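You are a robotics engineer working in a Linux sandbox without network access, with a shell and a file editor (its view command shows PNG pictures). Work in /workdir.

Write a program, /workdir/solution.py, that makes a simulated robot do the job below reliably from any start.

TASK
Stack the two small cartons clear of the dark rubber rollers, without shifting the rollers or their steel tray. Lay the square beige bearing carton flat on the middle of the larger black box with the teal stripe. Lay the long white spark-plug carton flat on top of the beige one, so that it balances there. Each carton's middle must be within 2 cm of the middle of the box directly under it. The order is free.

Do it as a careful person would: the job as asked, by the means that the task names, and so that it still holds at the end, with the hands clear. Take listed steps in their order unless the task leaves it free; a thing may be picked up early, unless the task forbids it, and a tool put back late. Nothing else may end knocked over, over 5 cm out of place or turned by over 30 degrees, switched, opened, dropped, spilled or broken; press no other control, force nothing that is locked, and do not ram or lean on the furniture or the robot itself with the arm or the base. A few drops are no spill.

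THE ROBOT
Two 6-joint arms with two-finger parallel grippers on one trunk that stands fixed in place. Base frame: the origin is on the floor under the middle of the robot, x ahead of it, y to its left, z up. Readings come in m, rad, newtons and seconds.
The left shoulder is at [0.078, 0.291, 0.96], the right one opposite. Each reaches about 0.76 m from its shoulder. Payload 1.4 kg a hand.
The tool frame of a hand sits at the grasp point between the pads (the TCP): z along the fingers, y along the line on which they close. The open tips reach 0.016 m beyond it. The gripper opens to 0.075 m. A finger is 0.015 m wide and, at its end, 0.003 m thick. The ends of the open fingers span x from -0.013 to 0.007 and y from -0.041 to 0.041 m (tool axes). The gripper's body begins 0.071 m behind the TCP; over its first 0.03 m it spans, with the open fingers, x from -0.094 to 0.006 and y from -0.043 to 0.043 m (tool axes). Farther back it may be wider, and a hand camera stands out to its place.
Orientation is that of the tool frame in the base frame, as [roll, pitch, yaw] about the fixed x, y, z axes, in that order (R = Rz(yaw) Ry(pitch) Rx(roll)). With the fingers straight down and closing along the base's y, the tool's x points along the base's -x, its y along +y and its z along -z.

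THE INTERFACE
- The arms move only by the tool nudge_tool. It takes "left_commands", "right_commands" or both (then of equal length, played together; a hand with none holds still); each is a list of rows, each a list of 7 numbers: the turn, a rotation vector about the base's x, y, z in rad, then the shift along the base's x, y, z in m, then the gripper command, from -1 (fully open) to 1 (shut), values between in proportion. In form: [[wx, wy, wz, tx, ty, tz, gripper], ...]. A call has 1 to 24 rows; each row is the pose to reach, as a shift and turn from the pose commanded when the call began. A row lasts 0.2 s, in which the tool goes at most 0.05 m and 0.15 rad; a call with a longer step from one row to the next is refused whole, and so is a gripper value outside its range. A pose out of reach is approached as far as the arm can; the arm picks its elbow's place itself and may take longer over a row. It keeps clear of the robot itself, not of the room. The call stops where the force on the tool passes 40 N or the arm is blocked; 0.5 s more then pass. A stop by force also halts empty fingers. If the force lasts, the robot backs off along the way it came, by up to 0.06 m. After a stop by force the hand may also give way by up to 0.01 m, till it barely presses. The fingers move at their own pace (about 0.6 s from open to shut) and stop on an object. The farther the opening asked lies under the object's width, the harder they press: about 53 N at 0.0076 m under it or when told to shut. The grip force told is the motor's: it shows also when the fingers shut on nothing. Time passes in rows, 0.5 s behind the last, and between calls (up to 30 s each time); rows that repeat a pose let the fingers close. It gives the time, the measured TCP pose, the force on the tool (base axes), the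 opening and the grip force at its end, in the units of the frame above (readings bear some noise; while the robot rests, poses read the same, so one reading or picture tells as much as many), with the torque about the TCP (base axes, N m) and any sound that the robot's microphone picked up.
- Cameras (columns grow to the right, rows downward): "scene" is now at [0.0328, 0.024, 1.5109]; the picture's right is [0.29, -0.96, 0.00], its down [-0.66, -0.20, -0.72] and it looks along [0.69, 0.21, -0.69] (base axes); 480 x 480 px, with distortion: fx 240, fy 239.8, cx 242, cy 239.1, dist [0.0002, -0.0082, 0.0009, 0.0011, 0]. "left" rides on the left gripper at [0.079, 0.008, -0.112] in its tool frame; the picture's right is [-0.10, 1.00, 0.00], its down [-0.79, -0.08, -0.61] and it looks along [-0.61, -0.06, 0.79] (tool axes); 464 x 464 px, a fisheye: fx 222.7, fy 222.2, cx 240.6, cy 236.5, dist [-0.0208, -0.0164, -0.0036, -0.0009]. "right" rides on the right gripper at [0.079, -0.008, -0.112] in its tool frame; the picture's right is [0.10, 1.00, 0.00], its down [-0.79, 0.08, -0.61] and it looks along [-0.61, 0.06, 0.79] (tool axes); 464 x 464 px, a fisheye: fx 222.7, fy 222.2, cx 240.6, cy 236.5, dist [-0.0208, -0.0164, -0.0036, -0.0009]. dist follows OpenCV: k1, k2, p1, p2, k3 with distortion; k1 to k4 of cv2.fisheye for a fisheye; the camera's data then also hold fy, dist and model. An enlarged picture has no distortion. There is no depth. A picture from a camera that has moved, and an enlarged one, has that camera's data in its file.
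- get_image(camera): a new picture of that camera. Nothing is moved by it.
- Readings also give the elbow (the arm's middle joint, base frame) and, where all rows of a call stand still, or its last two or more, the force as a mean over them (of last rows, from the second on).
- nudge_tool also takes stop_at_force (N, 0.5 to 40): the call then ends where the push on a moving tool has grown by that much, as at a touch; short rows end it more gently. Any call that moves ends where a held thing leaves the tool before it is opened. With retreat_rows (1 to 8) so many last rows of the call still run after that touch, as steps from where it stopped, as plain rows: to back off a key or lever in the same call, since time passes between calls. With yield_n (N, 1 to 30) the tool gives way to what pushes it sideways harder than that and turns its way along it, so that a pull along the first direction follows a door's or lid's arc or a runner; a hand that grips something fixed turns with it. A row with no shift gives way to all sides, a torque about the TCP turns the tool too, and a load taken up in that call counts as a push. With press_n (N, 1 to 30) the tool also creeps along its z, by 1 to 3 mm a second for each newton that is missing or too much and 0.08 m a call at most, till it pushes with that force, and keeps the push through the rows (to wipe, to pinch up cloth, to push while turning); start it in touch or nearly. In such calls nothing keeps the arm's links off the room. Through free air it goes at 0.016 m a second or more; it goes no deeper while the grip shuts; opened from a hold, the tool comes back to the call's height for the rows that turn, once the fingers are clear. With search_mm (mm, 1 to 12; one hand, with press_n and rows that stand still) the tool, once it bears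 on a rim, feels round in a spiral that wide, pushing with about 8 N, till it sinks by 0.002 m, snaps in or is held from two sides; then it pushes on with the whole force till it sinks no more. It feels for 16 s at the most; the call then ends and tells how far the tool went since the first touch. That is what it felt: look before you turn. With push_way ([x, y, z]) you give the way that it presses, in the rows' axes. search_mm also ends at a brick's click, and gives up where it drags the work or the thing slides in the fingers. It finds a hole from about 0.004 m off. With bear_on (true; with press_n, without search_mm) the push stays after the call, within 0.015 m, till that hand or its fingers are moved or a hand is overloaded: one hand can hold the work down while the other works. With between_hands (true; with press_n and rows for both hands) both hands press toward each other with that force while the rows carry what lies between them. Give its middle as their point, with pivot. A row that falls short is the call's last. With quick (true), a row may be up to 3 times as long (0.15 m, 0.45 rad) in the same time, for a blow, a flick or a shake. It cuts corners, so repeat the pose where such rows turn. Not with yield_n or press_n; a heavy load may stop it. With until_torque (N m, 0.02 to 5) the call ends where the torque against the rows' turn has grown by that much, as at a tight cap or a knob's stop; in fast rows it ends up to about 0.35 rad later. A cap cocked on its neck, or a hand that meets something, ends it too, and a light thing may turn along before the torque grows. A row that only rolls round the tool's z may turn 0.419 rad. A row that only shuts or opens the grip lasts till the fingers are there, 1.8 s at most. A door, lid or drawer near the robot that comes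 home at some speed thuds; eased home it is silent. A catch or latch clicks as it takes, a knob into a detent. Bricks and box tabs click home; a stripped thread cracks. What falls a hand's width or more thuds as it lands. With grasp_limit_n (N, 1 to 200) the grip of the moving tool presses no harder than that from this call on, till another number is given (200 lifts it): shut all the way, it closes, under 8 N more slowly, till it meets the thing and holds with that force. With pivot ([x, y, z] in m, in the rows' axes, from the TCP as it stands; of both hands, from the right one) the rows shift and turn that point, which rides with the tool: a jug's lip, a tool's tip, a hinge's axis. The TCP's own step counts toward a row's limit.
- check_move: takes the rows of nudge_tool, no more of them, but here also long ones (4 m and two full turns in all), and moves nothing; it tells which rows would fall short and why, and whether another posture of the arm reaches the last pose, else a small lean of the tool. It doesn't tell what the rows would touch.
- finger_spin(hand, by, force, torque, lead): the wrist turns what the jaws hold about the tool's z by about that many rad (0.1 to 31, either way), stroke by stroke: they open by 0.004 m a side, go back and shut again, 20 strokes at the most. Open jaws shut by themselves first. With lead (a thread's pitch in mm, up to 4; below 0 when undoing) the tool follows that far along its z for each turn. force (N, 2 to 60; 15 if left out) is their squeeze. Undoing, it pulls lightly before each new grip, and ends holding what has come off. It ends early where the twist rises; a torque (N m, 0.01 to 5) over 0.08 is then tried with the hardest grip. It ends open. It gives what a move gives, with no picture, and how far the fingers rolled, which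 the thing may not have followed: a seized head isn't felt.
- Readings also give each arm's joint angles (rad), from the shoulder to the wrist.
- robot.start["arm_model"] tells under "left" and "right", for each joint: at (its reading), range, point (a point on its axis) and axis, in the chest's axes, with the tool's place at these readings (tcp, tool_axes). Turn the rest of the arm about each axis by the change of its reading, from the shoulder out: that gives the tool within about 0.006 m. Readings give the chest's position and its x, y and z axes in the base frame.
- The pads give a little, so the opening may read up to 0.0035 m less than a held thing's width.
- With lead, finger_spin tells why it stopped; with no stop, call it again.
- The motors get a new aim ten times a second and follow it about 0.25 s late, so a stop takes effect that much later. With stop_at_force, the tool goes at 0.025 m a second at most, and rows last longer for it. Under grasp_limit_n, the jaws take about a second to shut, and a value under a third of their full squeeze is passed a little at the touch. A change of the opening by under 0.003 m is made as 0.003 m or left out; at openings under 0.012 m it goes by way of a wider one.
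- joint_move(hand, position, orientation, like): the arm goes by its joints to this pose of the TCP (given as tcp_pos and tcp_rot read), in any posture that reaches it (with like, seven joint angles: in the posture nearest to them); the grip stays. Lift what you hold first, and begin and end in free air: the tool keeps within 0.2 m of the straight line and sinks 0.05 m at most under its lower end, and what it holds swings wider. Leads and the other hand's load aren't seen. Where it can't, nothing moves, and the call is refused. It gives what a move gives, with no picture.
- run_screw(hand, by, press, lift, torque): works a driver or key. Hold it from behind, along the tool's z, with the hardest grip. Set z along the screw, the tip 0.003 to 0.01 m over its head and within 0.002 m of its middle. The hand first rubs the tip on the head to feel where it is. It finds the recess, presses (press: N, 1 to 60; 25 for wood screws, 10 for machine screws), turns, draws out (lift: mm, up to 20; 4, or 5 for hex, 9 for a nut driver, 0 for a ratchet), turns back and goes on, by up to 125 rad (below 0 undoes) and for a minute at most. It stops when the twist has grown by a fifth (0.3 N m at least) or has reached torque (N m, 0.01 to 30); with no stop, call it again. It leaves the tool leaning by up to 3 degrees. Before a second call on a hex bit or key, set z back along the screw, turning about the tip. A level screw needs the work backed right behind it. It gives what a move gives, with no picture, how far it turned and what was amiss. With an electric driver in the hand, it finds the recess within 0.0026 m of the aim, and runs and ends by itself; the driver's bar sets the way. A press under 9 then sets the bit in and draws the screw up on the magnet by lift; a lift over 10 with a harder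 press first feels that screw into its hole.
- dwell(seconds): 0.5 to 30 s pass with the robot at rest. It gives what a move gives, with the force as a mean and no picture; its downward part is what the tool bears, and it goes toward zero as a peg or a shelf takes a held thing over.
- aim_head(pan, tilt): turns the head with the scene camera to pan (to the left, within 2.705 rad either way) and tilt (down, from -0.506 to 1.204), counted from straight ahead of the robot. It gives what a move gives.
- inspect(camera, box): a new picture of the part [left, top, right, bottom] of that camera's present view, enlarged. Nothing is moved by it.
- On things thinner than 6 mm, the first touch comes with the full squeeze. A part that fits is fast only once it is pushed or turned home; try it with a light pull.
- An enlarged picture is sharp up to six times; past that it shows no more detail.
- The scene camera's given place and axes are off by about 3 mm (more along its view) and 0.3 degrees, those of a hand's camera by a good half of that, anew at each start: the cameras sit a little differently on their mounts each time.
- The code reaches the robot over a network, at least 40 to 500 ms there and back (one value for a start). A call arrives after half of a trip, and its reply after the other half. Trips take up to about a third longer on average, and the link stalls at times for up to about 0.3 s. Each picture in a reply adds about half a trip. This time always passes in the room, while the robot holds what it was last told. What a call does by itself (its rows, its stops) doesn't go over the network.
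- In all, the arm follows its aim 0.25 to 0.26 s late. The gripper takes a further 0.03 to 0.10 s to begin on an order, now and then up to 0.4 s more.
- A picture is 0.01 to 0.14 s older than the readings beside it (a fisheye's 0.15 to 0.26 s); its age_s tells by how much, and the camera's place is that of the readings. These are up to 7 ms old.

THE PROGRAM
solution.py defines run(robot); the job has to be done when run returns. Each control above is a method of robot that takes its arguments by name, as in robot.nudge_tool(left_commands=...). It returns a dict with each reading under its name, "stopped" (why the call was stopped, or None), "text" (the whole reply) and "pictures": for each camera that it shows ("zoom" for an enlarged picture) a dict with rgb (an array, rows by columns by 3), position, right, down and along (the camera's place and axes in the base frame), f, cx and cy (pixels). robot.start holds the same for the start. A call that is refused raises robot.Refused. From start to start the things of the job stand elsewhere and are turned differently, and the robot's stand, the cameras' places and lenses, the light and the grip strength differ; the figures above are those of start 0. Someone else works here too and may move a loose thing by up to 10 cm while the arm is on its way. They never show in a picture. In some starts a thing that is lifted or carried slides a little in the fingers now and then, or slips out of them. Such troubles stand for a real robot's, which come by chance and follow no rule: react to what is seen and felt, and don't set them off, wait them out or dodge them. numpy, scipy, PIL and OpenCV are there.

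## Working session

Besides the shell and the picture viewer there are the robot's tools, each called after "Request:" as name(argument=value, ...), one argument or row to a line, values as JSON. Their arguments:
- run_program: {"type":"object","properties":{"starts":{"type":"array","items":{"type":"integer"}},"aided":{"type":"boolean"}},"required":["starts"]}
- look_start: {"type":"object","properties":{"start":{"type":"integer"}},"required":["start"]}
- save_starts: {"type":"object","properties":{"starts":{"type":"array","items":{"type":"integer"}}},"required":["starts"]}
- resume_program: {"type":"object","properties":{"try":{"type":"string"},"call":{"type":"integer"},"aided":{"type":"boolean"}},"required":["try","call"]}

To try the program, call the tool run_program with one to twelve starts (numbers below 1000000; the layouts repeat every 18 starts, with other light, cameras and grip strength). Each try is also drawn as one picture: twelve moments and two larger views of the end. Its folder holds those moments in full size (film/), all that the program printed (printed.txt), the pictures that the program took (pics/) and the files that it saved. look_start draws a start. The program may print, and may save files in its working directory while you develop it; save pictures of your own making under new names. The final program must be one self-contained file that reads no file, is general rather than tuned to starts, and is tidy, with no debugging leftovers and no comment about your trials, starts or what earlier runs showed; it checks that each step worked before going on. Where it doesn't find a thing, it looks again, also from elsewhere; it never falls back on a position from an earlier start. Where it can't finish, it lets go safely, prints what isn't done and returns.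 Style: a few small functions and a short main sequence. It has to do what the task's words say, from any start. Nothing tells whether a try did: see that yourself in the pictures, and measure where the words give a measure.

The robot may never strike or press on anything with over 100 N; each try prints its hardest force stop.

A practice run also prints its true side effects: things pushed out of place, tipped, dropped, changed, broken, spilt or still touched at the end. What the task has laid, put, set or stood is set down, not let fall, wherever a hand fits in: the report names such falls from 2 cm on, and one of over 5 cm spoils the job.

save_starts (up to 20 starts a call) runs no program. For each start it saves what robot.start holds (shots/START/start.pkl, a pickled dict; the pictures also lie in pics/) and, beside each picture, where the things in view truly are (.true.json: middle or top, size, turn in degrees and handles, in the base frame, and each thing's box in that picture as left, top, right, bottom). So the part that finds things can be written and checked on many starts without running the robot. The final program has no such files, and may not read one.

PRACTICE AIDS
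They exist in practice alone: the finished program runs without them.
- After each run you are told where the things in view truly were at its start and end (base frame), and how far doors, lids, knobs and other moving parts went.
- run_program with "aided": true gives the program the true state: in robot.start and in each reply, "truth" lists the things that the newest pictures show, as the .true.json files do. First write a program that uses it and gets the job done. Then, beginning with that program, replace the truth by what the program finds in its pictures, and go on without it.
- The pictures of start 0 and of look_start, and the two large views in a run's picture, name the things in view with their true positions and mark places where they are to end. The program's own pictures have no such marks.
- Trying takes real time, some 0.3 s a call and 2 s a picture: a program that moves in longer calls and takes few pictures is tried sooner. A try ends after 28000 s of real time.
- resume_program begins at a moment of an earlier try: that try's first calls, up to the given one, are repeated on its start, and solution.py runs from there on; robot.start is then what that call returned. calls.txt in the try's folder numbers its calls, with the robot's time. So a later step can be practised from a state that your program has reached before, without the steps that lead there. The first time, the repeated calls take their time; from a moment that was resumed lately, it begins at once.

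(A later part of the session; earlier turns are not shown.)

```bash
cd /workdir/dev && cat p1_see.py p3_plan.py
```

```text
"""Stack the bearing carton on the black box and the spark-plug carton on the bearing carton.

The things are found by fitting boxes of their sizes to the pictures. Each round surveys the table, plans the
next transfer and carries it out under the hand camera, until a survey shows the finished stack.
Poses are 4x4 matrices in the base frame; lengths are in metres.
"""
from collections import namedtuple
from itertools import product

import cv2
import numpy as np
from numpy.linalg import inv, norm
from scipy.spatial.transform import Rotation

SIZE = {
    "beige": np.array([0.055, 0.055, 0.020]),
    "white": np.array([0.085, 0.028, 0.028]),
    "black": np.array([0.140, 0.090, 0.040]),
    "tray": np.array([0.180, 0.130, 0.025]),
    "press": np.array([0.160, 0.180, 0.260]),
    "table": np.array([0.500, 0.600, 0.030]),
}
BASE = {"beige": "black", "white": "beige"}  # what each carton is to lie on
CARTONS = tuple(BASE)
OFF_MIDDLE = 0.015  # the 2 cm that are allowed, less what the pictures may be out
STRIPE = (-0.0137, 0.018)  # the teal band across the black box's top
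ROLLERS, ROLLER_RADIUS = np.array([(0, y, 0.007) for y in (-0.037, 0, 0.037)]), 0.0165  # their middles in the tray
TABLE_TOP = 0.80
# The table's middle and the fixed parts round it (middle, size), counted from the middle of the green press.
TABLE = (-0.114, -0.122, -0.145)
FIXTURES = (
    ((-0.185, 0.54, 0.07), (0.53, 0.60, 0.52)),  # blast cabinet
    ((-0.47, 0.34, 0.005), (0.04, 0.06, 0.08)),  # its valve
    ((-0.105, -0.065, 0.02), (0.04, 0.02, 0.12)),  # handle of the press
    ((-0.02, -0.34, -0.05), (0.26, 0.17, 0.16)),  # corner with the jug
)
DEG = np.pi / 180
RNG = np.random.default_rng(0)


class Trouble(Exception):
    """A step has not worked."""


# ---------------------------------------------------------------- geometry

def pose(shift=(0, 0, 0), turn=(0, 0, 0)):
    """Pose(s) from shift(s) and rotation vector(s)."""
    shift, turn = np.broadcast_arrays(np.asarray(shift, float), np.asarray(turn, float))
    out = np.zeros(shift.shape[:-1] + (4, 4))
    out[..., :3, :3] = Rotation.from_rotvec(turn.reshape(-1, 3).copy()).as_matrix().reshape(turn.shape + (3,))
    out[..., :3, 3], out[..., 3, 3] = shift, 1
    return out


def apply(poses, points):
    return points @ np.swapaxes(poses[..., :3, :3], -1, -2) + poses[..., None, :3, 3]


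def ramp(value, low, high):
    return np.clip((value - low) / (high - low), 0, 1)


def unit(vectors):
    return vectors / norm(vectors, axis=-1, keepdims=True)


def difference(start, goal):
    """The shift and the rotation vector, in base axes, that lead from one pose to another."""
    return goal[:3, 3] - start[:3, 3], Rotation.from_matrix(goal[:3, :3] @ start[:3, :3].T).as_rotvec()


def between(start, goal, pace):
    """Poses along the straight way from one pose to another, no farther apart than the pace."""
    shift, turn = difference(start, goal)
    share = np.linspace(0, 1, int(max(norm(shift), 0.1 * norm(turn)) / pace) + 2)[:, None]
    return pose(start[:3, 3] + share * shift, share * turn) @ pose(-start[:3, 3]) @ start


def lean(place):
    return np.arccos(min(abs(place[2, 2]), 1))


def levelled(place, middle):
    return pose(middle, (0, 0, np.arctan2(place[1, 0], place[0, 0])))


def alike(name):
    """The turns that leave a box looking the same."""
    cube = pose(turn=Rotation.create_group("O").as_rotvec())
    return cube[norm(abs(SIZE[name] @ cube[:, :3, :3]) - SIZE[name], axis=1) < 1e-6]


def upright(name, place):
    return max(place @ alike(name), key=lambda other: other[2, 2])


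def skin(name):
    """Points all over a box, in its frame."""
    return np.array([p for p in product(np.linspace(-1, 1, 5), repeat=3) if max(map(abs, p)) == 1]) * SIZE[name] / 2


def boxes_of(things, without=()):
    return [(place, SIZE[name]) for name, place in things.items() if name not in without]


def solids(world, without=()):
    """All that the hands have to keep clear of, as boxes with a padding round them: (pose, size, padding)."""
    fixed = [(pose(world["press"][:3, 3] + middle), size) for middle, size in FIXTURES]
    rollers = [(world["tray"] @ pose(middle), (0.11, 0, 0), ROLLER_RADIUS) for middle in ROLLERS]
    return rollers + [(*box, 0) for box in fixed + boxes_of(world, without)]


def distance(points, obstacles):
    """Signed distance from each point to the nearest of the solids."""
    nearest = np.full(points.shape[:-1], np.inf)
    for place, size, padding in obstacles:
        over = abs((points - place[:3, 3]) @ place[:3, :3]) - np.asarray(size) / 2
        nearest = np.minimum(nearest, norm(over.clip(0), axis=-1) + over.max(-1).clip(None, 0) - padding)
    return nearest


def hidden(eye, points, boxes):
    """Which points are behind one of the boxes (pose, size), seen from the eye."""
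    out = np.zeros(len(points), bool)
    for place, size in boxes:
        start, ends = apply(inv(place), eye[None]), apply(inv(place), points)
        cuts = (np.outer((-0.5, 0.5), np.asarray(size) - 0.003)[:, None] - start) / (ends - start + 1e-12)
        enter, leave = cuts.min(0).max(1), cuts.max(0).min(1)
        out |= (enter < leave) & (leave > 0) & (enter < 1)
    return out


def top_of(world, name):
    return world[name][:3, 3] + (0, 0, SIZE[name][2] / 2)


def rests_on(world, name):
    """Whether a carton lies flat on top of its base, near enough to the middle."""
    offset = world[name][:3, 3] - top_of(world, BASE[name])
    return norm(offset[:2]) < OFF_MIDDLE and abs(offset[2] - SIZE[name][2] / 2) < 0.006 and lean(world[name]) < 8 * DEG


# ---------------------------------------------------------------- seeing

SLOPES = 12  # edge maps, one for each direction of a line in the picture
COLOURS = ("beige", "white", "black", "teal", "press", "table", "rubber")


def edge_maps(rgb):
    """For each slope, how clearly a straight edge runs through each pixel (0 to 1)."""
    img = cv2.GaussianBlur(rgb.astype(np.float32), (0, 0), 0.7)
    light = cv2.GaussianBlur(img.mean(2), (0, 0), 5) + 25
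    img = cv2.transform(img, np.array([[0.33, 0.33, 0.33], [1, -1, 0], [0.5, 0.5, -1]]))
    dx, dy = (cv2.Sobel(img, -1, *d, scale=1 / 8) for d in ((1, 0), (0, 1)))
    v, u = np.mgrid[-6:7, -6:7]
    maps = []
    for slope in np.arange(SLOPES) * np.pi / SLOPES:
        c, s = float(np.cos(slope)), float(np.sin(slope))
        line = np.exp(-((u * c + v * s) / 4) ** 2 - ((v * c - u * s) / 0.7) ** 2)
        maps.append(norm(cv2.filter2D(dy * c - dx * s, -1, line / line.sum()), axis=2) / light)
    strongest = cv2.dilate(np.max(maps, 0), np.ones((5, 5)))
    return [(m / (strongest + 0.012)) ** 2 for m in maps]


def colour_maps(rgb):
    """How well each pixel fits each of COLOURS, judged against the picture's own grey."""
    log = np.log(cv2.GaussianBlur(rgb.astype(np.float32), (0, 0), 1) + 8)
    tone = np.dstack([log[..., 0] - log[..., 1], log[..., 1] - log[..., 2], log.mean(2)])
    red, yellow, light = np.moveaxis(tone - np.median(tone[rgb.max(2) > 25], 0), 2, 0)
    teal = ramp(red, -0.15, -0.35) * ramp(yellow, 0.2, 0.08)
    return [
        ramp(yellow, 0.07, 0.17) * ramp(red, -0.08, 0.02) * ramp(red, 0.5, 0.35) * ramp(light, -0.8, 0.2),
        ramp(light, 0.1, 0.75) * ramp(yellow, 0.18, 0.08),
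        ramp(light, 0.0, -0.35) * ramp(np.hypot(red, yellow), 0.4, 0.25),
        cv2.morphologyEx(teal, cv2.MORPH_CLOSE, np.ones((13, 13))),
        ramp(red, -0.1, -0.25) * ramp(yellow, 0.05, 0.2),
        ramp(abs(light), 0.5, 0.25) * ramp(np.hypot(red, yellow), 0.2, 0.1),
        ramp(light, -0.35, -0.65) * ramp(np.hypot(red, yellow), 0.25, 0.15),
    ]


class View:
    """A picture, as edge and colour maps at three degrees of blur, with its camera."""

    def __init__(self, camera, frame=np.eye(4)):
        self.camera, self.eye = camera, apply(frame, np.array([camera["position"]]))[0]
        self.axes = frame[:3, :3] @ np.array([camera[k] for k in ("right", "down", "along")]).T
        self.height, self.width = camera["rgb"].shape[:2]
        edges, colours = edge_maps(camera["rgb"]), colour_maps(camera["rgb"])
        self.levels = []
        for blur in (3, 1, 0):
            wide = [cv2.dilate(m, np.ones((2 * blur + 1,) * 2)) for m in edges] + colours
            maps = [cv2.GaussianBlur(m, (0, 0), blur + 0.3)[1:-1, 1:-1] for m in wide]
            self.levels.append(np.vstack([np.pad(m, 1) for m in maps]).astype(np.float32))

    def project(self, points):
        cam = self.camera
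        x, y, z = np.moveaxis(((points - self.eye) @ self.axes).astype(np.float32), -1, 0)
        if cam.get("model") == "fisheye":
            side = np.hypot(x, y) + 1e-9
            angle = np.arctan2(side, z).clip(0, 1.4)
            scale = angle * np.polyval(np.float32([*cam["dist"][::-1], 1]), angle ** 2) / side
        else:
            scale = 1 / np.maximum(z, 1e-3)
        return np.stack([cam["cx"] + cam["f"] * x * scale, cam["cy"] + cam.get("fy", cam["f"]) * y * scale], -1)

    def shows(self, pixels):
        inside = ((pixels > 4) & (pixels < (self.width - 5, self.height - 5))).all(-1)
        if self.camera.get("model") == "fisheye":
            inside &= norm(pixels - (self.camera["cx"], self.camera["cy"]), axis=-1) < 0.485 * self.width
        return inside

    def match(self, level, marks, poses):
        """How well the marks meet their maps for each of the poses (0 to 1)."""
        points, layers, weights = marks
        pixels = self.project(apply(poses, points))
        u = pixels[..., 0].clip(0, self.width - 1)
        v = pixels[..., 1].clip(0, self.height - 1) + self.height * layers
        return cv2.remap(self.levels[level], u.astype(np.float32), v.astype(np.float32), cv2.INTER_LINEAR) @ weights


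def outline(name, eye):
    """Edges (start, end, weight) and coloured spots of a box that face the eye, in the box's frame."""
    half, axes = SIZE[name] / 2, np.eye(3)
    edges, spots = [], []
    for a, b, c in ((0, 1, 2), (1, 2, 0), (2, 0, 1)):
        for sb, sc in product((-1, 1), repeat=2):
            faces = int(sb * eye[b] > half[b]) + int(sc * eye[c] > half[c])
            middle = (sb * axes[b] + sc * axes[c]) * half
            if faces:
                edges.append((middle - axes[a] * half, middle + axes[a] * half, 1 / faces))
        facing = (abs(eye[a]) - half[a]) / norm(eye) * half[b] * half[c]
        for u, v in product((-0.8, -0.27, 0.27, 0.8), repeat=2):
            if facing > 0:
                spots.append(((np.sign(eye[a]) * axes[a] + u * axes[b] + v * axes[c]) * half, name, facing))
    if name == "black" and eye[2] > half[2]:
        edges += [(np.array([-half[0], y, half[2]]), np.array([half[0], y, half[2]]), 1) for y in STRIPE]
        spots = [s for s in spots if s[0][2] < half[2] or abs(s[0][1]) > 0.02]
        share = sum(s[2] for s in spots) / 16
        spots += [((x, y, half[2]), "teal", share) for x in np.linspace(-0.06, 0.06, 8) for y in (-0.007, 0.011)]
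    if name == "tray":
        spots = [((x, y, 0.02), "rubber", 1) for x in (-0.04, -0.015, 0.015, 0.04) for y in (-0.043, -0.03, 0)]
        spots += [((x, y, -half[2]), "table", 1) for x in (-0.11, 0.12) for y in (-0.08, 0, 0.08)]
        for middle, side in product(ROLLERS, (-1, 1)):
            rim = middle + side * ROLLER_RADIUS * unit(np.cross(axes[0], eye - middle))
            edges.append((rim - 0.06 * axes[0], rim + 0.06 * axes[0], 0.6))
    return edges, spots


def marks_of(view, name, place, boxes=()):
    """Points of a box that the view should show, the map that each should meet, and their weights."""
    edges, spots = outline(name, apply(inv(place), view.eye[None])[0])
    steps = np.linspace(0.08, 0.92, 8)[:, None]
    rim = apply(place, np.vstack([a + steps * (b - a) for a, b, _ in edges]))
    ahead = apply(place, np.vstack([a + (steps + 0.05) * (b - a) for a, b, _ in edges]))
    run = view.project(ahead) - view.project(rim)
    slopes = np.round(np.arctan2(run[:, 1], run[:, 0]) / np.pi * SLOPES) % SLOPES
    along = np.sqrt(norm(run, axis=1) + 1e-6) * np.repeat([e[2] for e in edges], len(steps))
    area = np.array([s[2] for s in spots])
    points = np.vstack([rim, apply(place, np.array([s[0] for s in spots]))])
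    layers = np.r_[slopes, [SLOPES + COLOURS.index(s[1]) for s in spots]]
    weights = np.r_[0.7 * along / along.sum(), 0.3 * area / area.sum()]
    seen = view.shows(view.project(points)) & ~hidden(view.eye, points, boxes)
    return points, layers, weights * seen / max(weights @ seen, 0.4)


def fit(views, things, frame, spread, boxes=(), names=None):
    """The common move that lays the things on their pictures, and their match (by differential evolution).

    spread: how far they may be off, as three shifts along and three turns about the frame's axes.
    boxes: what else may hide them.  names: the things that count, if not all do.
    """
    def moves(z):
        return frame @ pose(z[:, :3] * spread[:3], z[:, 3:] * spread[3:]) @ inv(frame)

    def marks_after(view, move):
        moved = {name: move @ place for name, place in things.items()}
        each = [marks_of(view, name, moved[name], [*boxes, *boxes_of(moved, [name])]) for name in names or things]
        points, layers, weights = (np.concatenate(part) for part in zip(*each))
        return apply(inv(move), points), layers, weights / max(weights.sum(), 1)

    def score(z):
        tried = moves(z)
        return np.mean([view.match(level, its, tried) for view, its in zip(views, marks)], 0) - 0.004 * (z ** 2).sum(1)

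    count = 250 if len(names or things) > 1 else 150
    crowd, best = RNG.normal(size=(count * 10, 6)) * (np.asarray(spread) > 0), np.eye(4)
    for level in range(3):
        marks = [marks_after(view, best) for view in views]
        crowd = crowd[np.argsort(-score(crowd))[:count]]
        scores = score(crowd)
        for _ in range(20):
            leaders = crowd[RNG.choice(np.argsort(-scores)[:count // 4], count)]
            step = leaders - crowd + RNG.permutation(crowd) - RNG.permutation(crowd)
            trial = crowd + RNG.uniform(0.3, 1, (count, 1)) * step
            gain = score(trial) - scores
            crowd[gain > 0], scores = trial[gain > 0], scores + gain.clip(0)
        best = moves(crowd[[scores.argmax()]])[0]
    return best, float(np.mean([view.match(2, marks_after(view, best), best[None]) for view in views]))


# ---------------------------------------------------------------- planning

SHOULDER = {"left": (0.06, 0.3, 0.96), "right": (0.06, -0.3, 0.96)}
UPPER_ARM, FOREARM = 0.264, 0.252
WRIST = (-0.044, 0, -0.166)  # in the tool frame
# Balls (x, y, z, radius) in the tool frame that fill a finger (y from its pad) and the rest of the hand.
FINGER = np.array([(x, r, z, r) for z, r, back in (
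    (0.014, 0.002, -0.008), (0.005, 0.003, -0.012), (-0.005, 0.004, -0.018), (-0.015, 0.005, -0.025),
    (-0.027, 0.007, -0.035), (-0.04, 0.009, -0.05), (-0.06, 0.012, -0.08)) for x in (0.007 - r, back)])
HAND = np.array([(x, y, -0.085, 0.024) for x in (-0.015, -0.072) for y in (-0.025, 0.025)] + [
    (0.05, 0, -0.125, 0.012), (-0.044, 0, -0.13, 0.035), (-0.044, 0, -0.18, 0.045), (-0.11, 0, -0.17, 0.035)])
CAMERA = {"left": (0.088, 0.008, -0.124, 0.016), "right": (0.088, -0.008, -0.124, 0.016)}
WIDEST = 0.075
OPENING = {"beige": WIDEST, "white": 0.056}
TIP_DEPTH = 0.0055  # how far the fingertips reach down past a carton's middle
# Grasps to choose from: the pads' yaw and roll against the carton's sides and the fingers' tilt (degrees),
# the shift along the carton, how much shallower than TIP_DEPTH, and the share of the usual gap beside it.
PLAIN = ((0, -6, 6, -11, 11), (0,), range(0, 76, 3), (0, -0.007), (0,), (1,))
CRAMPED = ((0, -10, 10), range(-45, 46, 15), range(-12, 97, 6), 0.014 * np.arange(-2, 3), (0, 0.006), (0.7, 0.5, 0.3))

# place is the tool's pose; held is the carton's pose in the tool frame once the pads have squared it up.
Grasp = namedtuple("Grasp", "cost place opening held")
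Plan = namedtuple("Plan", "arm name grasp base spot landing")


def tool(place, heading, tilt):
    """Tool pose with level pads, its fingers leaning from straight down by tilt toward the heading."""
    return pose(place, (0, 0, heading)) @ pose(turn=(0, np.pi - tilt, 0))


def raised(tools, height):
    """Tool pose(s) on the way up from a grasp, along the pads: higher and a little nearer to the robot."""
    back = unit(np.cross((0, 0, 1), tools[..., :3, 1]))
    return pose(height * (0.35 * back + np.cross(tools[..., :3, 1], back))) @ tools


def posture(arm, tools):
    """For each tool pose: the reach left over, the wrist's sideways bend and roll, and points along the forearm."""
    tools, up = tools @ inv(arm.error), np.array([0, 0, 1])
    centre = apply(tools, np.array([WRIST]))[:, 0] - SHOULDER[arm.side]
    out = unit(centre * (1, 1, 0))
    across = np.cross(up, out)
    bend = (tools[:, :3, 2] * across).sum(1)
    link = unit(tools[:, :3, 2] - bend[:, None] * across)
    roll = np.arccos((np.cross(across, link) * tools[:, :3, 0]).sum(1).clip(-1, 1))
    wrist = centre - 0.074 * link - 0.02 * out
    span = norm(wrist, axis=1)
    fold = np.arccos(((UPPER_ARM ** 2 + span ** 2 - FOREARM ** 2) / (2 * UPPER_ARM * span)).clip(-1, 1))
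    rise = (np.arcsin(wrist[:, 2] / span) + fold)[:, None]
    elbow = UPPER_ARM * (np.cos(rise) * out + np.sin(rise) * up)
    forearm = np.linspace(elbow, wrist, 6, axis=1) + (0.02 * out + SHOULDER[arm.side])[:, None]
    return UPPER_ARM + FOREARM - span, abs(np.arcsin(bend)), roll, forearm


def room(arm, tools, opening, obstacles):
    """For each tool pose, the gap that the fingers keep from the solids, and that of the rest of the arm."""
    finger = FINGER + np.outer(opening, (0, 0.5, 0, 0))[:, None]
    fingers, hand = np.hstack([finger, finger * (1, -1, 1, 1)]), np.vstack([HAND, CAMERA[arm.side]])
    gaps = [(distance(apply(tools, balls[..., :3]), obstacles) - balls[..., 3]).min(1) for balls in (fingers, hand)]
    return gaps[0], np.minimum(gaps[1], distance(posture(arm, tools)[3], obstacles).min(1) - 0.04)


def strain(arm, tools, opening, obstacles, care):
    """How awkward it is to come down to each tool pose; infinite where the margins (times care) are not kept."""
    spare, bend, roll, _ = posture(arm, tools)
    cost = ramp(spare, 0.03, 0.005) + 0.6 * bend ** 2 + 0.3 * roll ** 2
    cost[(spare < 0.003 + 0.004 * care) | (bend > 1.2) | (roll > 1.85)] = np.inf
    for height in (0, 0.03, 0.07):
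        left = np.isfinite(cost)
        if left.any():
            fingers, rest = room(arm, raised(tools[left], height), np.broadcast_to(opening, cost.shape)[left], obstacles)
            tight = (fingers < 0.002 * care - 0.001) | (rest < 0.004 + 0.006 * care)
            cost[left] += np.where(tight, np.inf, ramp(fingers, 0.004, 0) + 2 * ramp(rest, 0.03, 0.005) ** 2)
    return cost


def grasps(arm, world, name, choices, care=1):
    """The Grasps by which an arm can take a carton by two sides, best first."""
    half, sides = SIZE[name] / 2, range(0, 360, 90 if name == "beige" else 180)
    side, yaw, roll, tilt, along, shallow, share = np.array(list(product(sides, *choices))).T
    sin, cos = np.sin(tilt * DEG), np.cos(tilt * DEG)
    square = pose(np.c_[along - 0.007 * sin, 0 * sin, 0.016 * cos + 0.007 * sin + shallow - TIP_DEPTH],
                  np.outer(np.pi - tilt * DEG, (0, 1, 0)))
    tools = world[name] @ pose(turn=np.outer(side + yaw, (0, 0, DEG))) @ pose(turn=np.outer(roll, (DEG, 0, 0))) @ square
    across = 2 * (half[1] * np.cos(roll * DEG) + half[2] * abs(np.sin(roll * DEG)))
    opening = np.minimum(across + share * (OPENING[name] - 2 * half[1]), WIDEST)
    cost = (yaw / 10) ** 2 + abs(roll) / 20 + ((tilt - 35) / 50) ** 2 + 50 * abs(along) + 120 * shallow + 3 * (1 - share)
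    firm = (abs(along) < half[0] - 0.012) & ((abs(roll) <= 15) | (shallow == 0) & (name == "white"))
    cost[~firm] = np.inf
    cost[firm] += strain(arm, tools[firm], opening[firm], solids(world, [name]), care)
    return [Grasp(cost[i], tools[i], opening[i], inv(square[i])) for i in np.argsort(cost) if np.isfinite(cost[i])]


def landings(name, held, spot):
    """Tool poses that set a held carton on a spot, flat or one edge first, with the cost of that lean."""
    askew = np.arctan2(-held[1, 2], held[1, 1])
    rolls = np.linspace(0, askew, 4) if abs(askew) > 8 * DEG else [0]
    turn, tip, roll = np.array(list(product(np.arange(0, 360, 10) * DEG, np.arange(-10, 11, 5) * DEG, rolls))).T
    flat = pose(spot + (0, 0, SIZE[name][2] / 2), np.outer(turn, (0, 0, 1)))
    cartons = flat @ pose(turn=np.outer(tip, (0, 1, 0))) @ pose(turn=np.outer(roll, (1, 0, 0)))
    points = apply(cartons, skin(name))
    cartons[:, :3, 3] += (apply(flat, skin(name)) - points)[range(len(flat)), points[..., 2].argmin(1)]
    return cartons @ inv(held), 1.2 * (tip / (10 * DEG)) ** 2 + 3 * abs(roll)


def best_landing(arm, world, name, held, spot, care, near=None):
    """The best way to set a held carton on a spot, as (cost, tool pose); near: a pose to keep to if it can."""
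    tools, cost = landings(name, held, spot)
    if near is not None:
        cost = cost + 10 * norm(tools[:, :3, 1] - near[:3, 1], axis=1)
    cost = cost + strain(arm, tools, OPENING[name], solids(world, [name]), care)
    return cost.min(), tools[cost.argmin()]


def best_transfer(arms, world, name, base, spot, choices, care=1):
    """The best Plan to bring a carton to a spot in one go; None if there is none."""
    best, limit = None, np.inf
    for arm in arms:
        tried = []
        for grasp in grasps(arm, world, name, choices, care):
            if grasp.cost < limit and len(tried) < 40 and not any(np.allclose(grasp.held, held) for held in tried):
                tried.append(grasp.held)
                cost, landing = best_landing(arm, world, name, grasp.held, spot, care)
                if grasp.cost + cost < limit:
                    best, limit = Plan(arm, name, grasp, base, spot, landing), grasp.cost + cost
    return best


def free_spots(world, name):
    """Places on the table with room for a carton, those that suit both arms first."""
    radius = norm(SIZE[name][:2]) / 2
    ranges = (np.arange(radius + 0.01 - half, half - radius, 0.02) for half in SIZE["table"][:2] / 2)
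    spots = top_of(world, "table") + np.array(list(product(*ranges, [0])))
    gaps = distance(spots + (0, 0, 0.01), solids(world, [name, "table"])) - radius
    farthest = np.max([norm((spots - shoulder)[:, :2], axis=1) for shoulder in SHOULDER.values()], 0)
    return [spots[i] for i in np.argsort(farthest - 2 * gaps.clip(0, 0.04)) if gaps[i] > 0.015]


def set_aside(arms, world, name, goal, choices):
    """A Plan that brings a carton to a place on the table from which it can go on to its goal; or None."""
    able = [arm for arm in arms if grasps(arm, world, name, choices)]
    for spot in free_spots(world, name)[:40]:
        plan = best_transfer(able, world, name, "table", spot, choices)
        if plan:
            after = levelled(plan.landing @ plan.grasp.held, spot + (0, 0, SIZE[name][2] / 2))
            if best_transfer(arms, {**world, name: after}, name, BASE[name], goal, PLAIN):
                return plan
    return None


def white_in_the_way(arms, world):
    """Whether the white carton lies on the beige one or on the black box, or keeps the hands from the beige one."""
    gaps = [norm((world["white"] - world[other])[:2, 3]) for other in ("beige", "black")]
    if world["white"][2, 3] > TABLE_TOP + 0.03 and (gaps[0] < 0.05 or gaps[1] < 0.09):
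        return True
    cleared = {name: place for name, place in world.items() if name != "white"}
    for choices, things in product((PLAIN, CRAMPED), (world, cleared)):
        if any(grasps(arm, things, "beige", choices) for arm in arms):
            return things is cleared
    return False


def next_step(arms, world):
    """The Plan for what is to be moved next."""
    based = rests_on(world, "beige")
    name = "white" if based or white_in_the_way(arms, world) else "beige"
    direct = based or name == "beige"
    goal = top_of(world, BASE[name]) if direct else top_of(world, "black") + (0, 0, SIZE["beige"][2])
    for choices in (PLAIN, CRAMPED):
        plan = direct and best_transfer(arms, world, name, BASE[name], goal, choices)
        plan = plan or set_aside(arms, world, name, goal, choices)
        if plan:
            return plan
    raise Trouble(f"no hand can get at the {name} carton")
```

```bash
cd /workdir/dev && cat p2_find.py; ls; ls ..
```

```text
# ---------------------------------------------------------------- finding

ON_LEVEL = (0.008, 0.008, 0, 0, 0, 0.15)  # spreads for fit: a box that stands on a known level
ALONG_SIGHT = (0.007, 0.007, 0.025, 0.15, 0.15, 0.15)  # a loose carton, in the camera's axes
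TURNS = {"press": (0, 1), "tray": (-45, 46), "black": (0, 360), "beige": (0, 90), "white": (0, 180)}  # degrees
FOUND = {"press": 0.45, "tray": 0.42, "black": 0.42, "beige": 0.44, "white": 0.56, "covered": 0.37, "tumbled": 0.4}
FLAT_BONUS = 0.12  # a carton is taken to lie flat unless a leaning one matches better by this much


def best_fit(views, name, guesses, spread, boxes=()):
    """The best fit of a box from several first guesses, as (pose, match)."""
    found = []
    for place in guesses:
        frame = pose(place[:3, 3])
        if spread is ALONG_SIGHT:
            frame[:3, :3] = views[0].axes
        move, match = fit(views, {name: place}, frame, spread, boxes)
        found.append((move @ place, match))
    return max(found, key=lambda one: one[1])


def scan(views, name, places, shifts, count):
    """Try each of the poses with each of the shifts; gives the few that meet the pictures best."""
    grid = pose(shifts)
    scores = np.array([sum(view.match(0, marks_of(view, name, place), grid) for view in views) for place in places])
    return [grid[scores[i].argmax()] @ places[i] for i in np.argsort(-scores.max(1))[:count]]


def turned(name, middle):
    return [pose(middle, (0, 0, turn * DEG)) for turn in range(*TURNS[name], 15)]


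def find(view, name, middle, reach=(0.18, 0.3), boxes=()):
    """Search the table round the middle for a box that lies about flat; gives its pose and match."""
    height = TABLE_TOP + (0.04 if name in CARTONS else SIZE[name][2] / 2)
    xs, ys = (np.arange(0.06 - r, r, 0.12) + m for m, r in zip(middle, reach))
    places = [place for spot in product(xs, ys, [height]) for place in turned(name, spot)]
    guesses = scan([view], name, places, 0.008 * np.array(list(product(range(-7, 8), range(-7, 8), [0]))), 5)
    return best_fit([view], name, guesses, ALONG_SIGHT if name in CARTONS else ON_LEVEL, boxes)


def find_tumbled(views, name, middle, boxes):
    """Search several views for a carton that lies anyhow, near where the first view shows the middle."""
    places = pose(middle, Rotation.from_quat(RNG.normal(size=(400, 4))).as_rotvec())
    ways = np.array([*views[0].axes.T[:2], unit(middle - views[0].eye)])
    shifts = 0.006 * np.array(list(product(range(-3, 4), range(-3, 4), range(-6, 7)))) @ ways
    place, match = best_fit(views, name, scan(views, name, places, shifts, 10), ALONG_SIGHT, boxes)
    return upright(name, place), match


def settle(views, world, name, place, match, boxes):
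    """Pictures tell distance badly, so slide a carton along the line of sight till it rests on something.

    It is taken to lie flat where that fits the pictures about as well.
    """
    sight, around, half = unit(place[:3, 3] - views[0].eye), solids(world, [name]), SIZE[name][2] / 2
    slides = np.linspace(-1, 1, 81) * (0.04 if len(views) == 1 else 0.005)
    places = pose(np.outer(slides, sight)) @ place
    gaps = distance(apply(places, skin(name)), around).min(1)
    options = [(places[np.argmin(abs(gaps) + 0.05 * abs(slides))], match - FLAT_BONUS / len(views))]
    roller_bed = (world["tray"] @ pose(ROLLERS[1]), (0.12, 0.107, 2 * ROLLER_RADIUS))
    supports = [(*box, 0) for box in (roller_bed, *boxes_of(world, [name]))]
    for support, size, _ in supports:
        slide = (support[2, 3] + size[2] / 2 + half - place[2, 3]) / sight[2]
        flat = levelled(place, place[:3, 3] + slide * sight)
        if abs(slide) < 0.07 and abs(distance(flat[:3, 3], supports) - half) < 0.002:
            options.append(best_fit(views, name, [flat], ON_LEVEL, boxes))
    return max(options, key=lambda option: option[1])[0]


def stack_in(view, black, loose):
    """The cartons as a stack on the black box, if that fits the view about as well as the white's loose fit; or {}."""
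    stack = {}
    for name, rise, least in (("white", 0.054, max(loose - FLAT_BONUS, FOUND["white"])), ("beige", 0.03, FOUND["covered"])):
        guesses = turned(name, black[:3, 3] + (0, 0, rise))
        stack[name], match = best_fit([view], name, guesses, ON_LEVEL, boxes_of(stack))
        if match < least:
            return {}
    return stack


def work_middle(press):
    """The middle of the table's front part, where the work lies."""
    return np.r_[press[:2, 3] + TABLE[:2] - (0.08, 0), TABLE_TOP]


def read_table(view, world):
    """Look in a view for the things that the world still lacks, and put those that are found into it."""
    seen, fits = {}, {}
    for name in ("white", "beige", "black", "tray"):
        if name not in world:
            boxes = boxes_of(seen, ["black"])
            fits[name] = (*find(view, name, work_middle(world["press"]), boxes=boxes), boxes)
            if fits[name][1] > FOUND[name]:
                seen[name] = fits[name][0]
    world.update({name: seen[name] for name in seen if name not in CARTONS})
    if "tray" in world and "black" in world:
        if "white" in fits and "beige" in fits:
            world.update(stack_in(view, world["black"], fits["white"][1]))
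        for name in CARTONS:
            if name in seen and name not in world:
                world[name] = upright(name, settle([view], world, name, *fits[name]))


def pixel_box(view, middle, radius):
    u, v = view.project(middle)
    half = min(view.camera["f"] * radius / norm(middle - view.eye), u, v, view.width - u, view.height - v)
    return [round(float(side)) for side in (u - half, v - half, u + half, v + half)]
build.sh
calls.py
core.py
debug.py
drops.pkl
drops.py
kin.py
mkzoom.py
mont.py
old
p1_see.py
p2_find.py
p3_plan.py
p4_act.py
res_beige.pkl
res_white.pkl
rollers.py
show.py
stackview.py
summ.py
t_drift.py
t_drop.py
t_first.py
t_fric.py
t_gap.py
t_hand.py
t_joint.py
t_lag.py
t_miss.py
t_plan.py
t_res.py
t_sag.py
t_scene.py
t_slide.py
t_slide2.py
t_wide.py
t_wide2.py
t_zoom.py
tr.sh
viz.py
dev
pics
runs
shots
solution.py
start0
```

```bash
cd /workdir/dev && cat debug.py && cat tr.sh summ.py calls.py rollers.py && ls ../runs
```

```text
# ======================================================= DEBUG WRAPPER (not in the final program)
import pickle as _pk, sys as _sys, traceback as _tb
np.set_printoptions(precision=1, suppress=True, linewidth=200)
_LOG, _VIEWS, _OUT = [], [], []
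def _p(*a): _OUT.append(' '.join(str(x) for x in a))
_fit, _run, _settle = fit, run, settle
def _idx(view):
    if not any(v is view.camera for v in _VIEWS): _VIEWS.append(view.camera)
    return [i for i, v in enumerate(_VIEWS) if v is view.camera][0]
def _ori(P): return Rotation.from_matrix(P[:3, :3]).as_euler('ZYX', degrees=True)
def fit(views, things, frame, spread, boxes=(), names=None):
    move, match = _fit(views, things, frame, spread, boxes, names)
    every, things, view = dict(things), {n: things[n] for n in names or things}, views[0]
    idx = _idx(view)
    who = _sys._getframe(1).f_code.co_name
    if who in ('best_fit', 'compare'): who = _sys._getframe(2).f_code.co_name
    if who in ('stack_in', 'find_tumbled'): who = 'find'
    _LOG.append(dict(kind='fit', who=who, view=idx, eye=view.eye, axes=view.axes, things=dict(things), frame=frame, spread=spread, boxes=list(boxes), move=move, match=match, every=every))
    if who != 'find':
        m = inv(frame) @ move @ frame
        _p(f'    v{idx} {who} {"+".join(things) if len(things)==1 else "all"} {match:.2f} d', m[:3, 3] * 1000, Rotation.from_matrix(m[:3, :3]).as_rotvec() / DEG)
    return move, match
_tumbled = find_tumbled
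def find_tumbled(views, name, middle, boxes):
    place, match = _tumbled(views, name, middle, boxes)
    for v in views: _LOG.append(dict(kind='find', view=_idx(v), eye=v.eye, axes=v.axes, things={name: place}, move=np.eye(4), match=match, who='tumbled'))
    _LOG.append(dict(kind='tumbled', views=[(_idx(v), v.eye, v.axes) for v in views], name=name, middle=middle, boxes=boxes, place=place, match=match))
    _p(f'    TUMBLED v{[_idx(v) for v in views]} {name} {match:.2f}', place[:3, 3] * 1000, _ori(place))
    return place, match
_find = find
def find(view, name, *a, **k):
    place, match = _find(view, name, *a, **k)
    _LOG.append(dict(kind='find', view=len(_VIEWS) - 1, eye=view.eye, axes=view.axes, things={name: place}, move=np.eye(4), match=match, who='found'))
    _p(f'    v{len(_VIEWS)-1} find {name} {match:.2f}', place[:3, 3] * 1000, Rotation.from_matrix(place[:3, :3]).as_euler('ZYX', degrees=True))
    return place, match
_stack = stack_in
def stack_in(view, black, loose):
    n = len(_LOG); r = _stack(view, black, loose)
    _p('    stack', bool(r), *[f"{k} {max([e['match'] for e in _LOG[n:] if k in e['things']], default=0):.2f}" for k in CARTONS], f'loose {loose:.2f}')
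    return r
_survey = survey
def survey(*a):
    w = _survey(*a)
    _LOG.append(dict(kind='world', world=dict(w)))
    _p('WORLD', *[f'{n} {w[n][:3, 3] * 1000} {_ori(w[n]).round() if n in CARTONS else ""}' for n in w if n not in ('table', 'press')])
    return w
_next = next_step
def next_step(arms, world):
    s = _next(arms, world)
    _p('STEP', (s.arm.side, s.name, s.spot * 1000), s.base, f'cost {s.grasp.cost:.1f} open {s.grasp.opening*1000:.0f} rel', _ori(inv(world[s.name]) @ s.grasp.place @ s.grasp.held), *[f'{a.side} err {a.error[:3,3]*1000} {Rotation.from_matrix(a.error[:3, :3]).as_rotvec() / DEG}' for a in arms])
    return s
_move = Arm.move
def _mv(self, goal, *a, **k):
    n = self.robot.n
    try: _move(self, goal, *a, **k)
    finally:
        s, t = difference(goal, self.place())
        _p(f'  {self.reply["clock"]:.0f}s #{self.robot.n} {self.side[0]} {_sys._getframe(2 if _sys._getframe(1).f_code.co_name in ("glide", "descend", "reach_out") else 1).f_code.co_name} to', goal[:3, 3] * 1000, f'hd {np.degrees(np.arctan2(-goal[0,1],goal[1,1])):.0f} tl {np.degrees(np.arccos(-goal[2,2])):.0f} x{self.robot.n-n} off', s * 1000, f'{norm(t)/DEG:.1f} lag {self.lag()*1000:.0f} w {self.width()*1000:.1f} F', np.array(self.reply[self.side + '_force']))
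Arm.move = _mv
class _Spy:
    def __init__(self, robot): self.robot, self.start, self.Refused, self.n = robot, robot.start, robot.Refused, 0
    def __getattr__(self, name):
        def call(**k):
            r = getattr(self.robot, name)(**k); self.n += 1
            _LOG.append(dict(kind='call', name=name, args=k, n=self.n, reply={a: b for a, b in r.items() if a != 'pictures'}))
            if r.get('stopped'): _p('  STOPPED', r['stopped'])
            if 'stop_at_force' in k:
                h = [x for x in k if 'commands' in x][0].split('_')[0]; _p('  sink', (np.array(r[h + '_tcp_pos']) - self.last[h + '_tcp_pos']) * 1000, 'F', np.array(self.last[h + '_force']), np.array(r[h + '_force']))
            if 'clock' in r: self.last = r
            for line in r['text'].split('\n'):
                if 'sound' in line or 'heard' in line: _p('  ', line)
            if 'grasp_limit_n' in k:
                h = [x for x in k if 'commands' in x][0].split('_')[0]; _p('  shut', r[h + '_width'], r[h + '_grasp_force'])
            if r.get('truth') and name == 'get_image' and (k['camera'] != 'scene' or True):
                _p('      truth', *[f'{t["name"][:5]} {np.array(t["centre"])*1000} {t["yaw"]:.0f}/{t["tilt"]}' for t in r['truth'] if t['name'][:5] in ('beari', 'spark', 'brake')])
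            return r
        return call
# injected drops: the fingers open for a moment in a random stage of a carry
_DROP = {}
_carry, _play = carry, Arm.play
def carry(arm, world, name, landing):
    if _DROP['left'].get(name, 0) > 0 and landing[2, 3] > .835:
        _DROP['left'][name] -= 1
        _DROP['at'] = _DROP['rng'].uniform(0.02, _DROP_UPTO) * norm((landing - arm.place())[:2, 3]); _DROP['from'] = arm.reading()[:3, 3]
    _carry(arm, world, name, landing)
    _DROP.pop('at', None)
def _pl(self, steps, **options):
    if 'at' in _DROP and self.load:
        gone = norm((self.reading()[:3, 3] + np.asarray(steps)[:, 3:] - _DROP['from'])[:, :2], axis=1)
        if gone.max() > _DROP['at']:
            k = int(np.argmax(gone > _DROP.pop('at'))); steps = [*steps, steps[-1], steps[-1], steps[-1], steps[-1]]
            rows = [[*map(float, s), 1 - 2 * min(self.width() + .014, .075) / .075 if k <= i < k + 3 else 1.0] for i, s in enumerate(steps)]
            _p('  INJECTED DROP row', k)
            self.reply = self.robot.nudge_tool(**{f"{self.side}_commands": rows}); self.command = self.reading()[2, 3]
            return self.reply['stopped']
    return _play(self, steps, **options)
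Arm.play = _pl
import builtins as _b
def print(*a): _p('PRINT', *a); _b.print(*a)
def run(robot):
    _DROP.update(left=dict(_DROPS), rng=np.random.default_rng(int(abs(robot.start['pictures']['scene']['position'][0]) * 1e7) + _SALT))
    try: _run(_Spy(robot))
    except Exception: _p(_tb.format_exc()); raise
    finally:
        open('trace.txt', 'w').write('\n'.join(_OUT) + '\n')
        _pk.dump((_LOG, _VIEWS), open('log.pkl', 'wb'))
#!/bin/bash
# tr.sh rundir from to : condensed trace
grep -v ' find \| settle \| park to' $1/trace.txt | sed -n "${2:-1},${3:-999}p" | sed 's/  */ /g; s/\[ /[/g; s/\. / /g; s/\.\]/]/g; s/stopped in row//; s/the commanded pose is now the measured one//' | cut -c1-200
"""summ.py runprefix : one line per run from log.pkl"""
import pickle,glob,sys,numpy as np,re
for d in sorted(glob.glob(f'/workdir/runs/{sys.argv[1]}_*')):
    LOG,V=pickle.load(open(d+'/log.pkl','rb')); T=open(d+'/trace.txt').read()
    first,last={},{}
    for e in LOG:
        if e['kind']=='call':
            for t in e['reply'].get('truth') or []:
                k=t['name'][:5]
                if k=='handl':
                    ks=[q for q in first if q.startswith('handl') and abs(first[q][1]-t['centre'][1])<.015]; k=ks[0] if ks else f'handl{len(first)}'
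                first.setdefault(k,np.array(t['centre'])); last[k]=np.array(t['centre'])
    mv={k:round(1000*np.linalg.norm(last[k]-first[k])) for k in first if k[:5] in('handl','steel','brake')}
    steps=re.findall(r"STEP \('(.)\w+', '(..)\w+'.*?\) (..)",T)
    print(d.split('_')[-1],' '.join(f'{a}:{b}>{c}' for a,b,c in steps),'| moved',{k:v for k,v in mv.items() if v>1},'| slips',T.count('STOPPED stopped in row') and len(re.findall(r'STOPPED.*left the tool',T)))
import pickle,sys,numpy as np
np.set_printoptions(precision=1,suppress=True,linewidth=200)
LOG,V=pickle.load(open(sys.argv[1]+'/log.pkl','rb'))
for e in LOG:
    if e['kind']=='call' and int(sys.argv[2])<=e['n']<=int(sys.argv[3]):
        k=[x for x in e['args'] if 'commands' in x]
        if not k: print(e['n'],e['name']); continue
        h=k[0].split('_')[0]; rows=np.array(e['args'][k[0]]); r=e['reply']
        print(e['n'],f"{r['clock']:.1f}",len(rows),'last',rows[-1,3:6]*1000,np.degrees(rows[-1,:3]),'z',rows[:,5]*1000,'->',np.array(r[h+'_tcp_pos'])*1000,np.array(r[h+'_force']),r['stopped'])
        if len(sys.argv)>4: print(r['text'][:400])
import pickle,sys,numpy as np
for d in sys.argv[1:]:
    LOG,V=pickle.load(open(d+'/log.pkl','rb')); prev={}
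    for e in LOG:
        if e['kind']=='call':
            for t in e['reply'].get('truth') or []:
                if t['name'][:5] in('handl','steel'):
                    k=next((q for q in prev if q[0]==t['name'][:5] and abs(q[1]-t['centre'][1])<.015),(t['name'][:5],t['centre'][1]))
                    now=(*t['centre'],t['yaw'])
                    if k in prev and np.abs(np.subtract(now,prev[k]))[:3].max()>.0012: print(d[-12:],'#',e['n'],k,prev[k],'->',now)
                    if k not in prev or np.abs(np.subtract(now,prev[k]))[:3].max()>.0012: prev[k]=now
002_start0
003_start0
004_start102
004_start20
004_start3
004_start41
004_start62
004_start83
005_start0
006_start0
007_start1
007_start2
007_start22
007_start3
007_start47
007_start60
008_start47
009_start10
009_start12
009_start13
009_start4
009_start47
009_start5
009_start60
009_start7
009_start8
009_start9
010_start1001
010_start11
010_start14
010_start15
010_start16
010_start17
010_start2002
010_start3003
010_start40004
010_start50005
010_start6
010_start600006
011_start2002
011_start3
012_start0
012_start1
012_start11
012_start13
012_start2
012_start2002
012_start600006
012_start8
013_start12
013_start15
013_start26
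013_start3
013_start4
013_start600006
013_start8
013_start9
014_start15
014_start16
014_start3003
014_start600006
014_start8
014_start9
```

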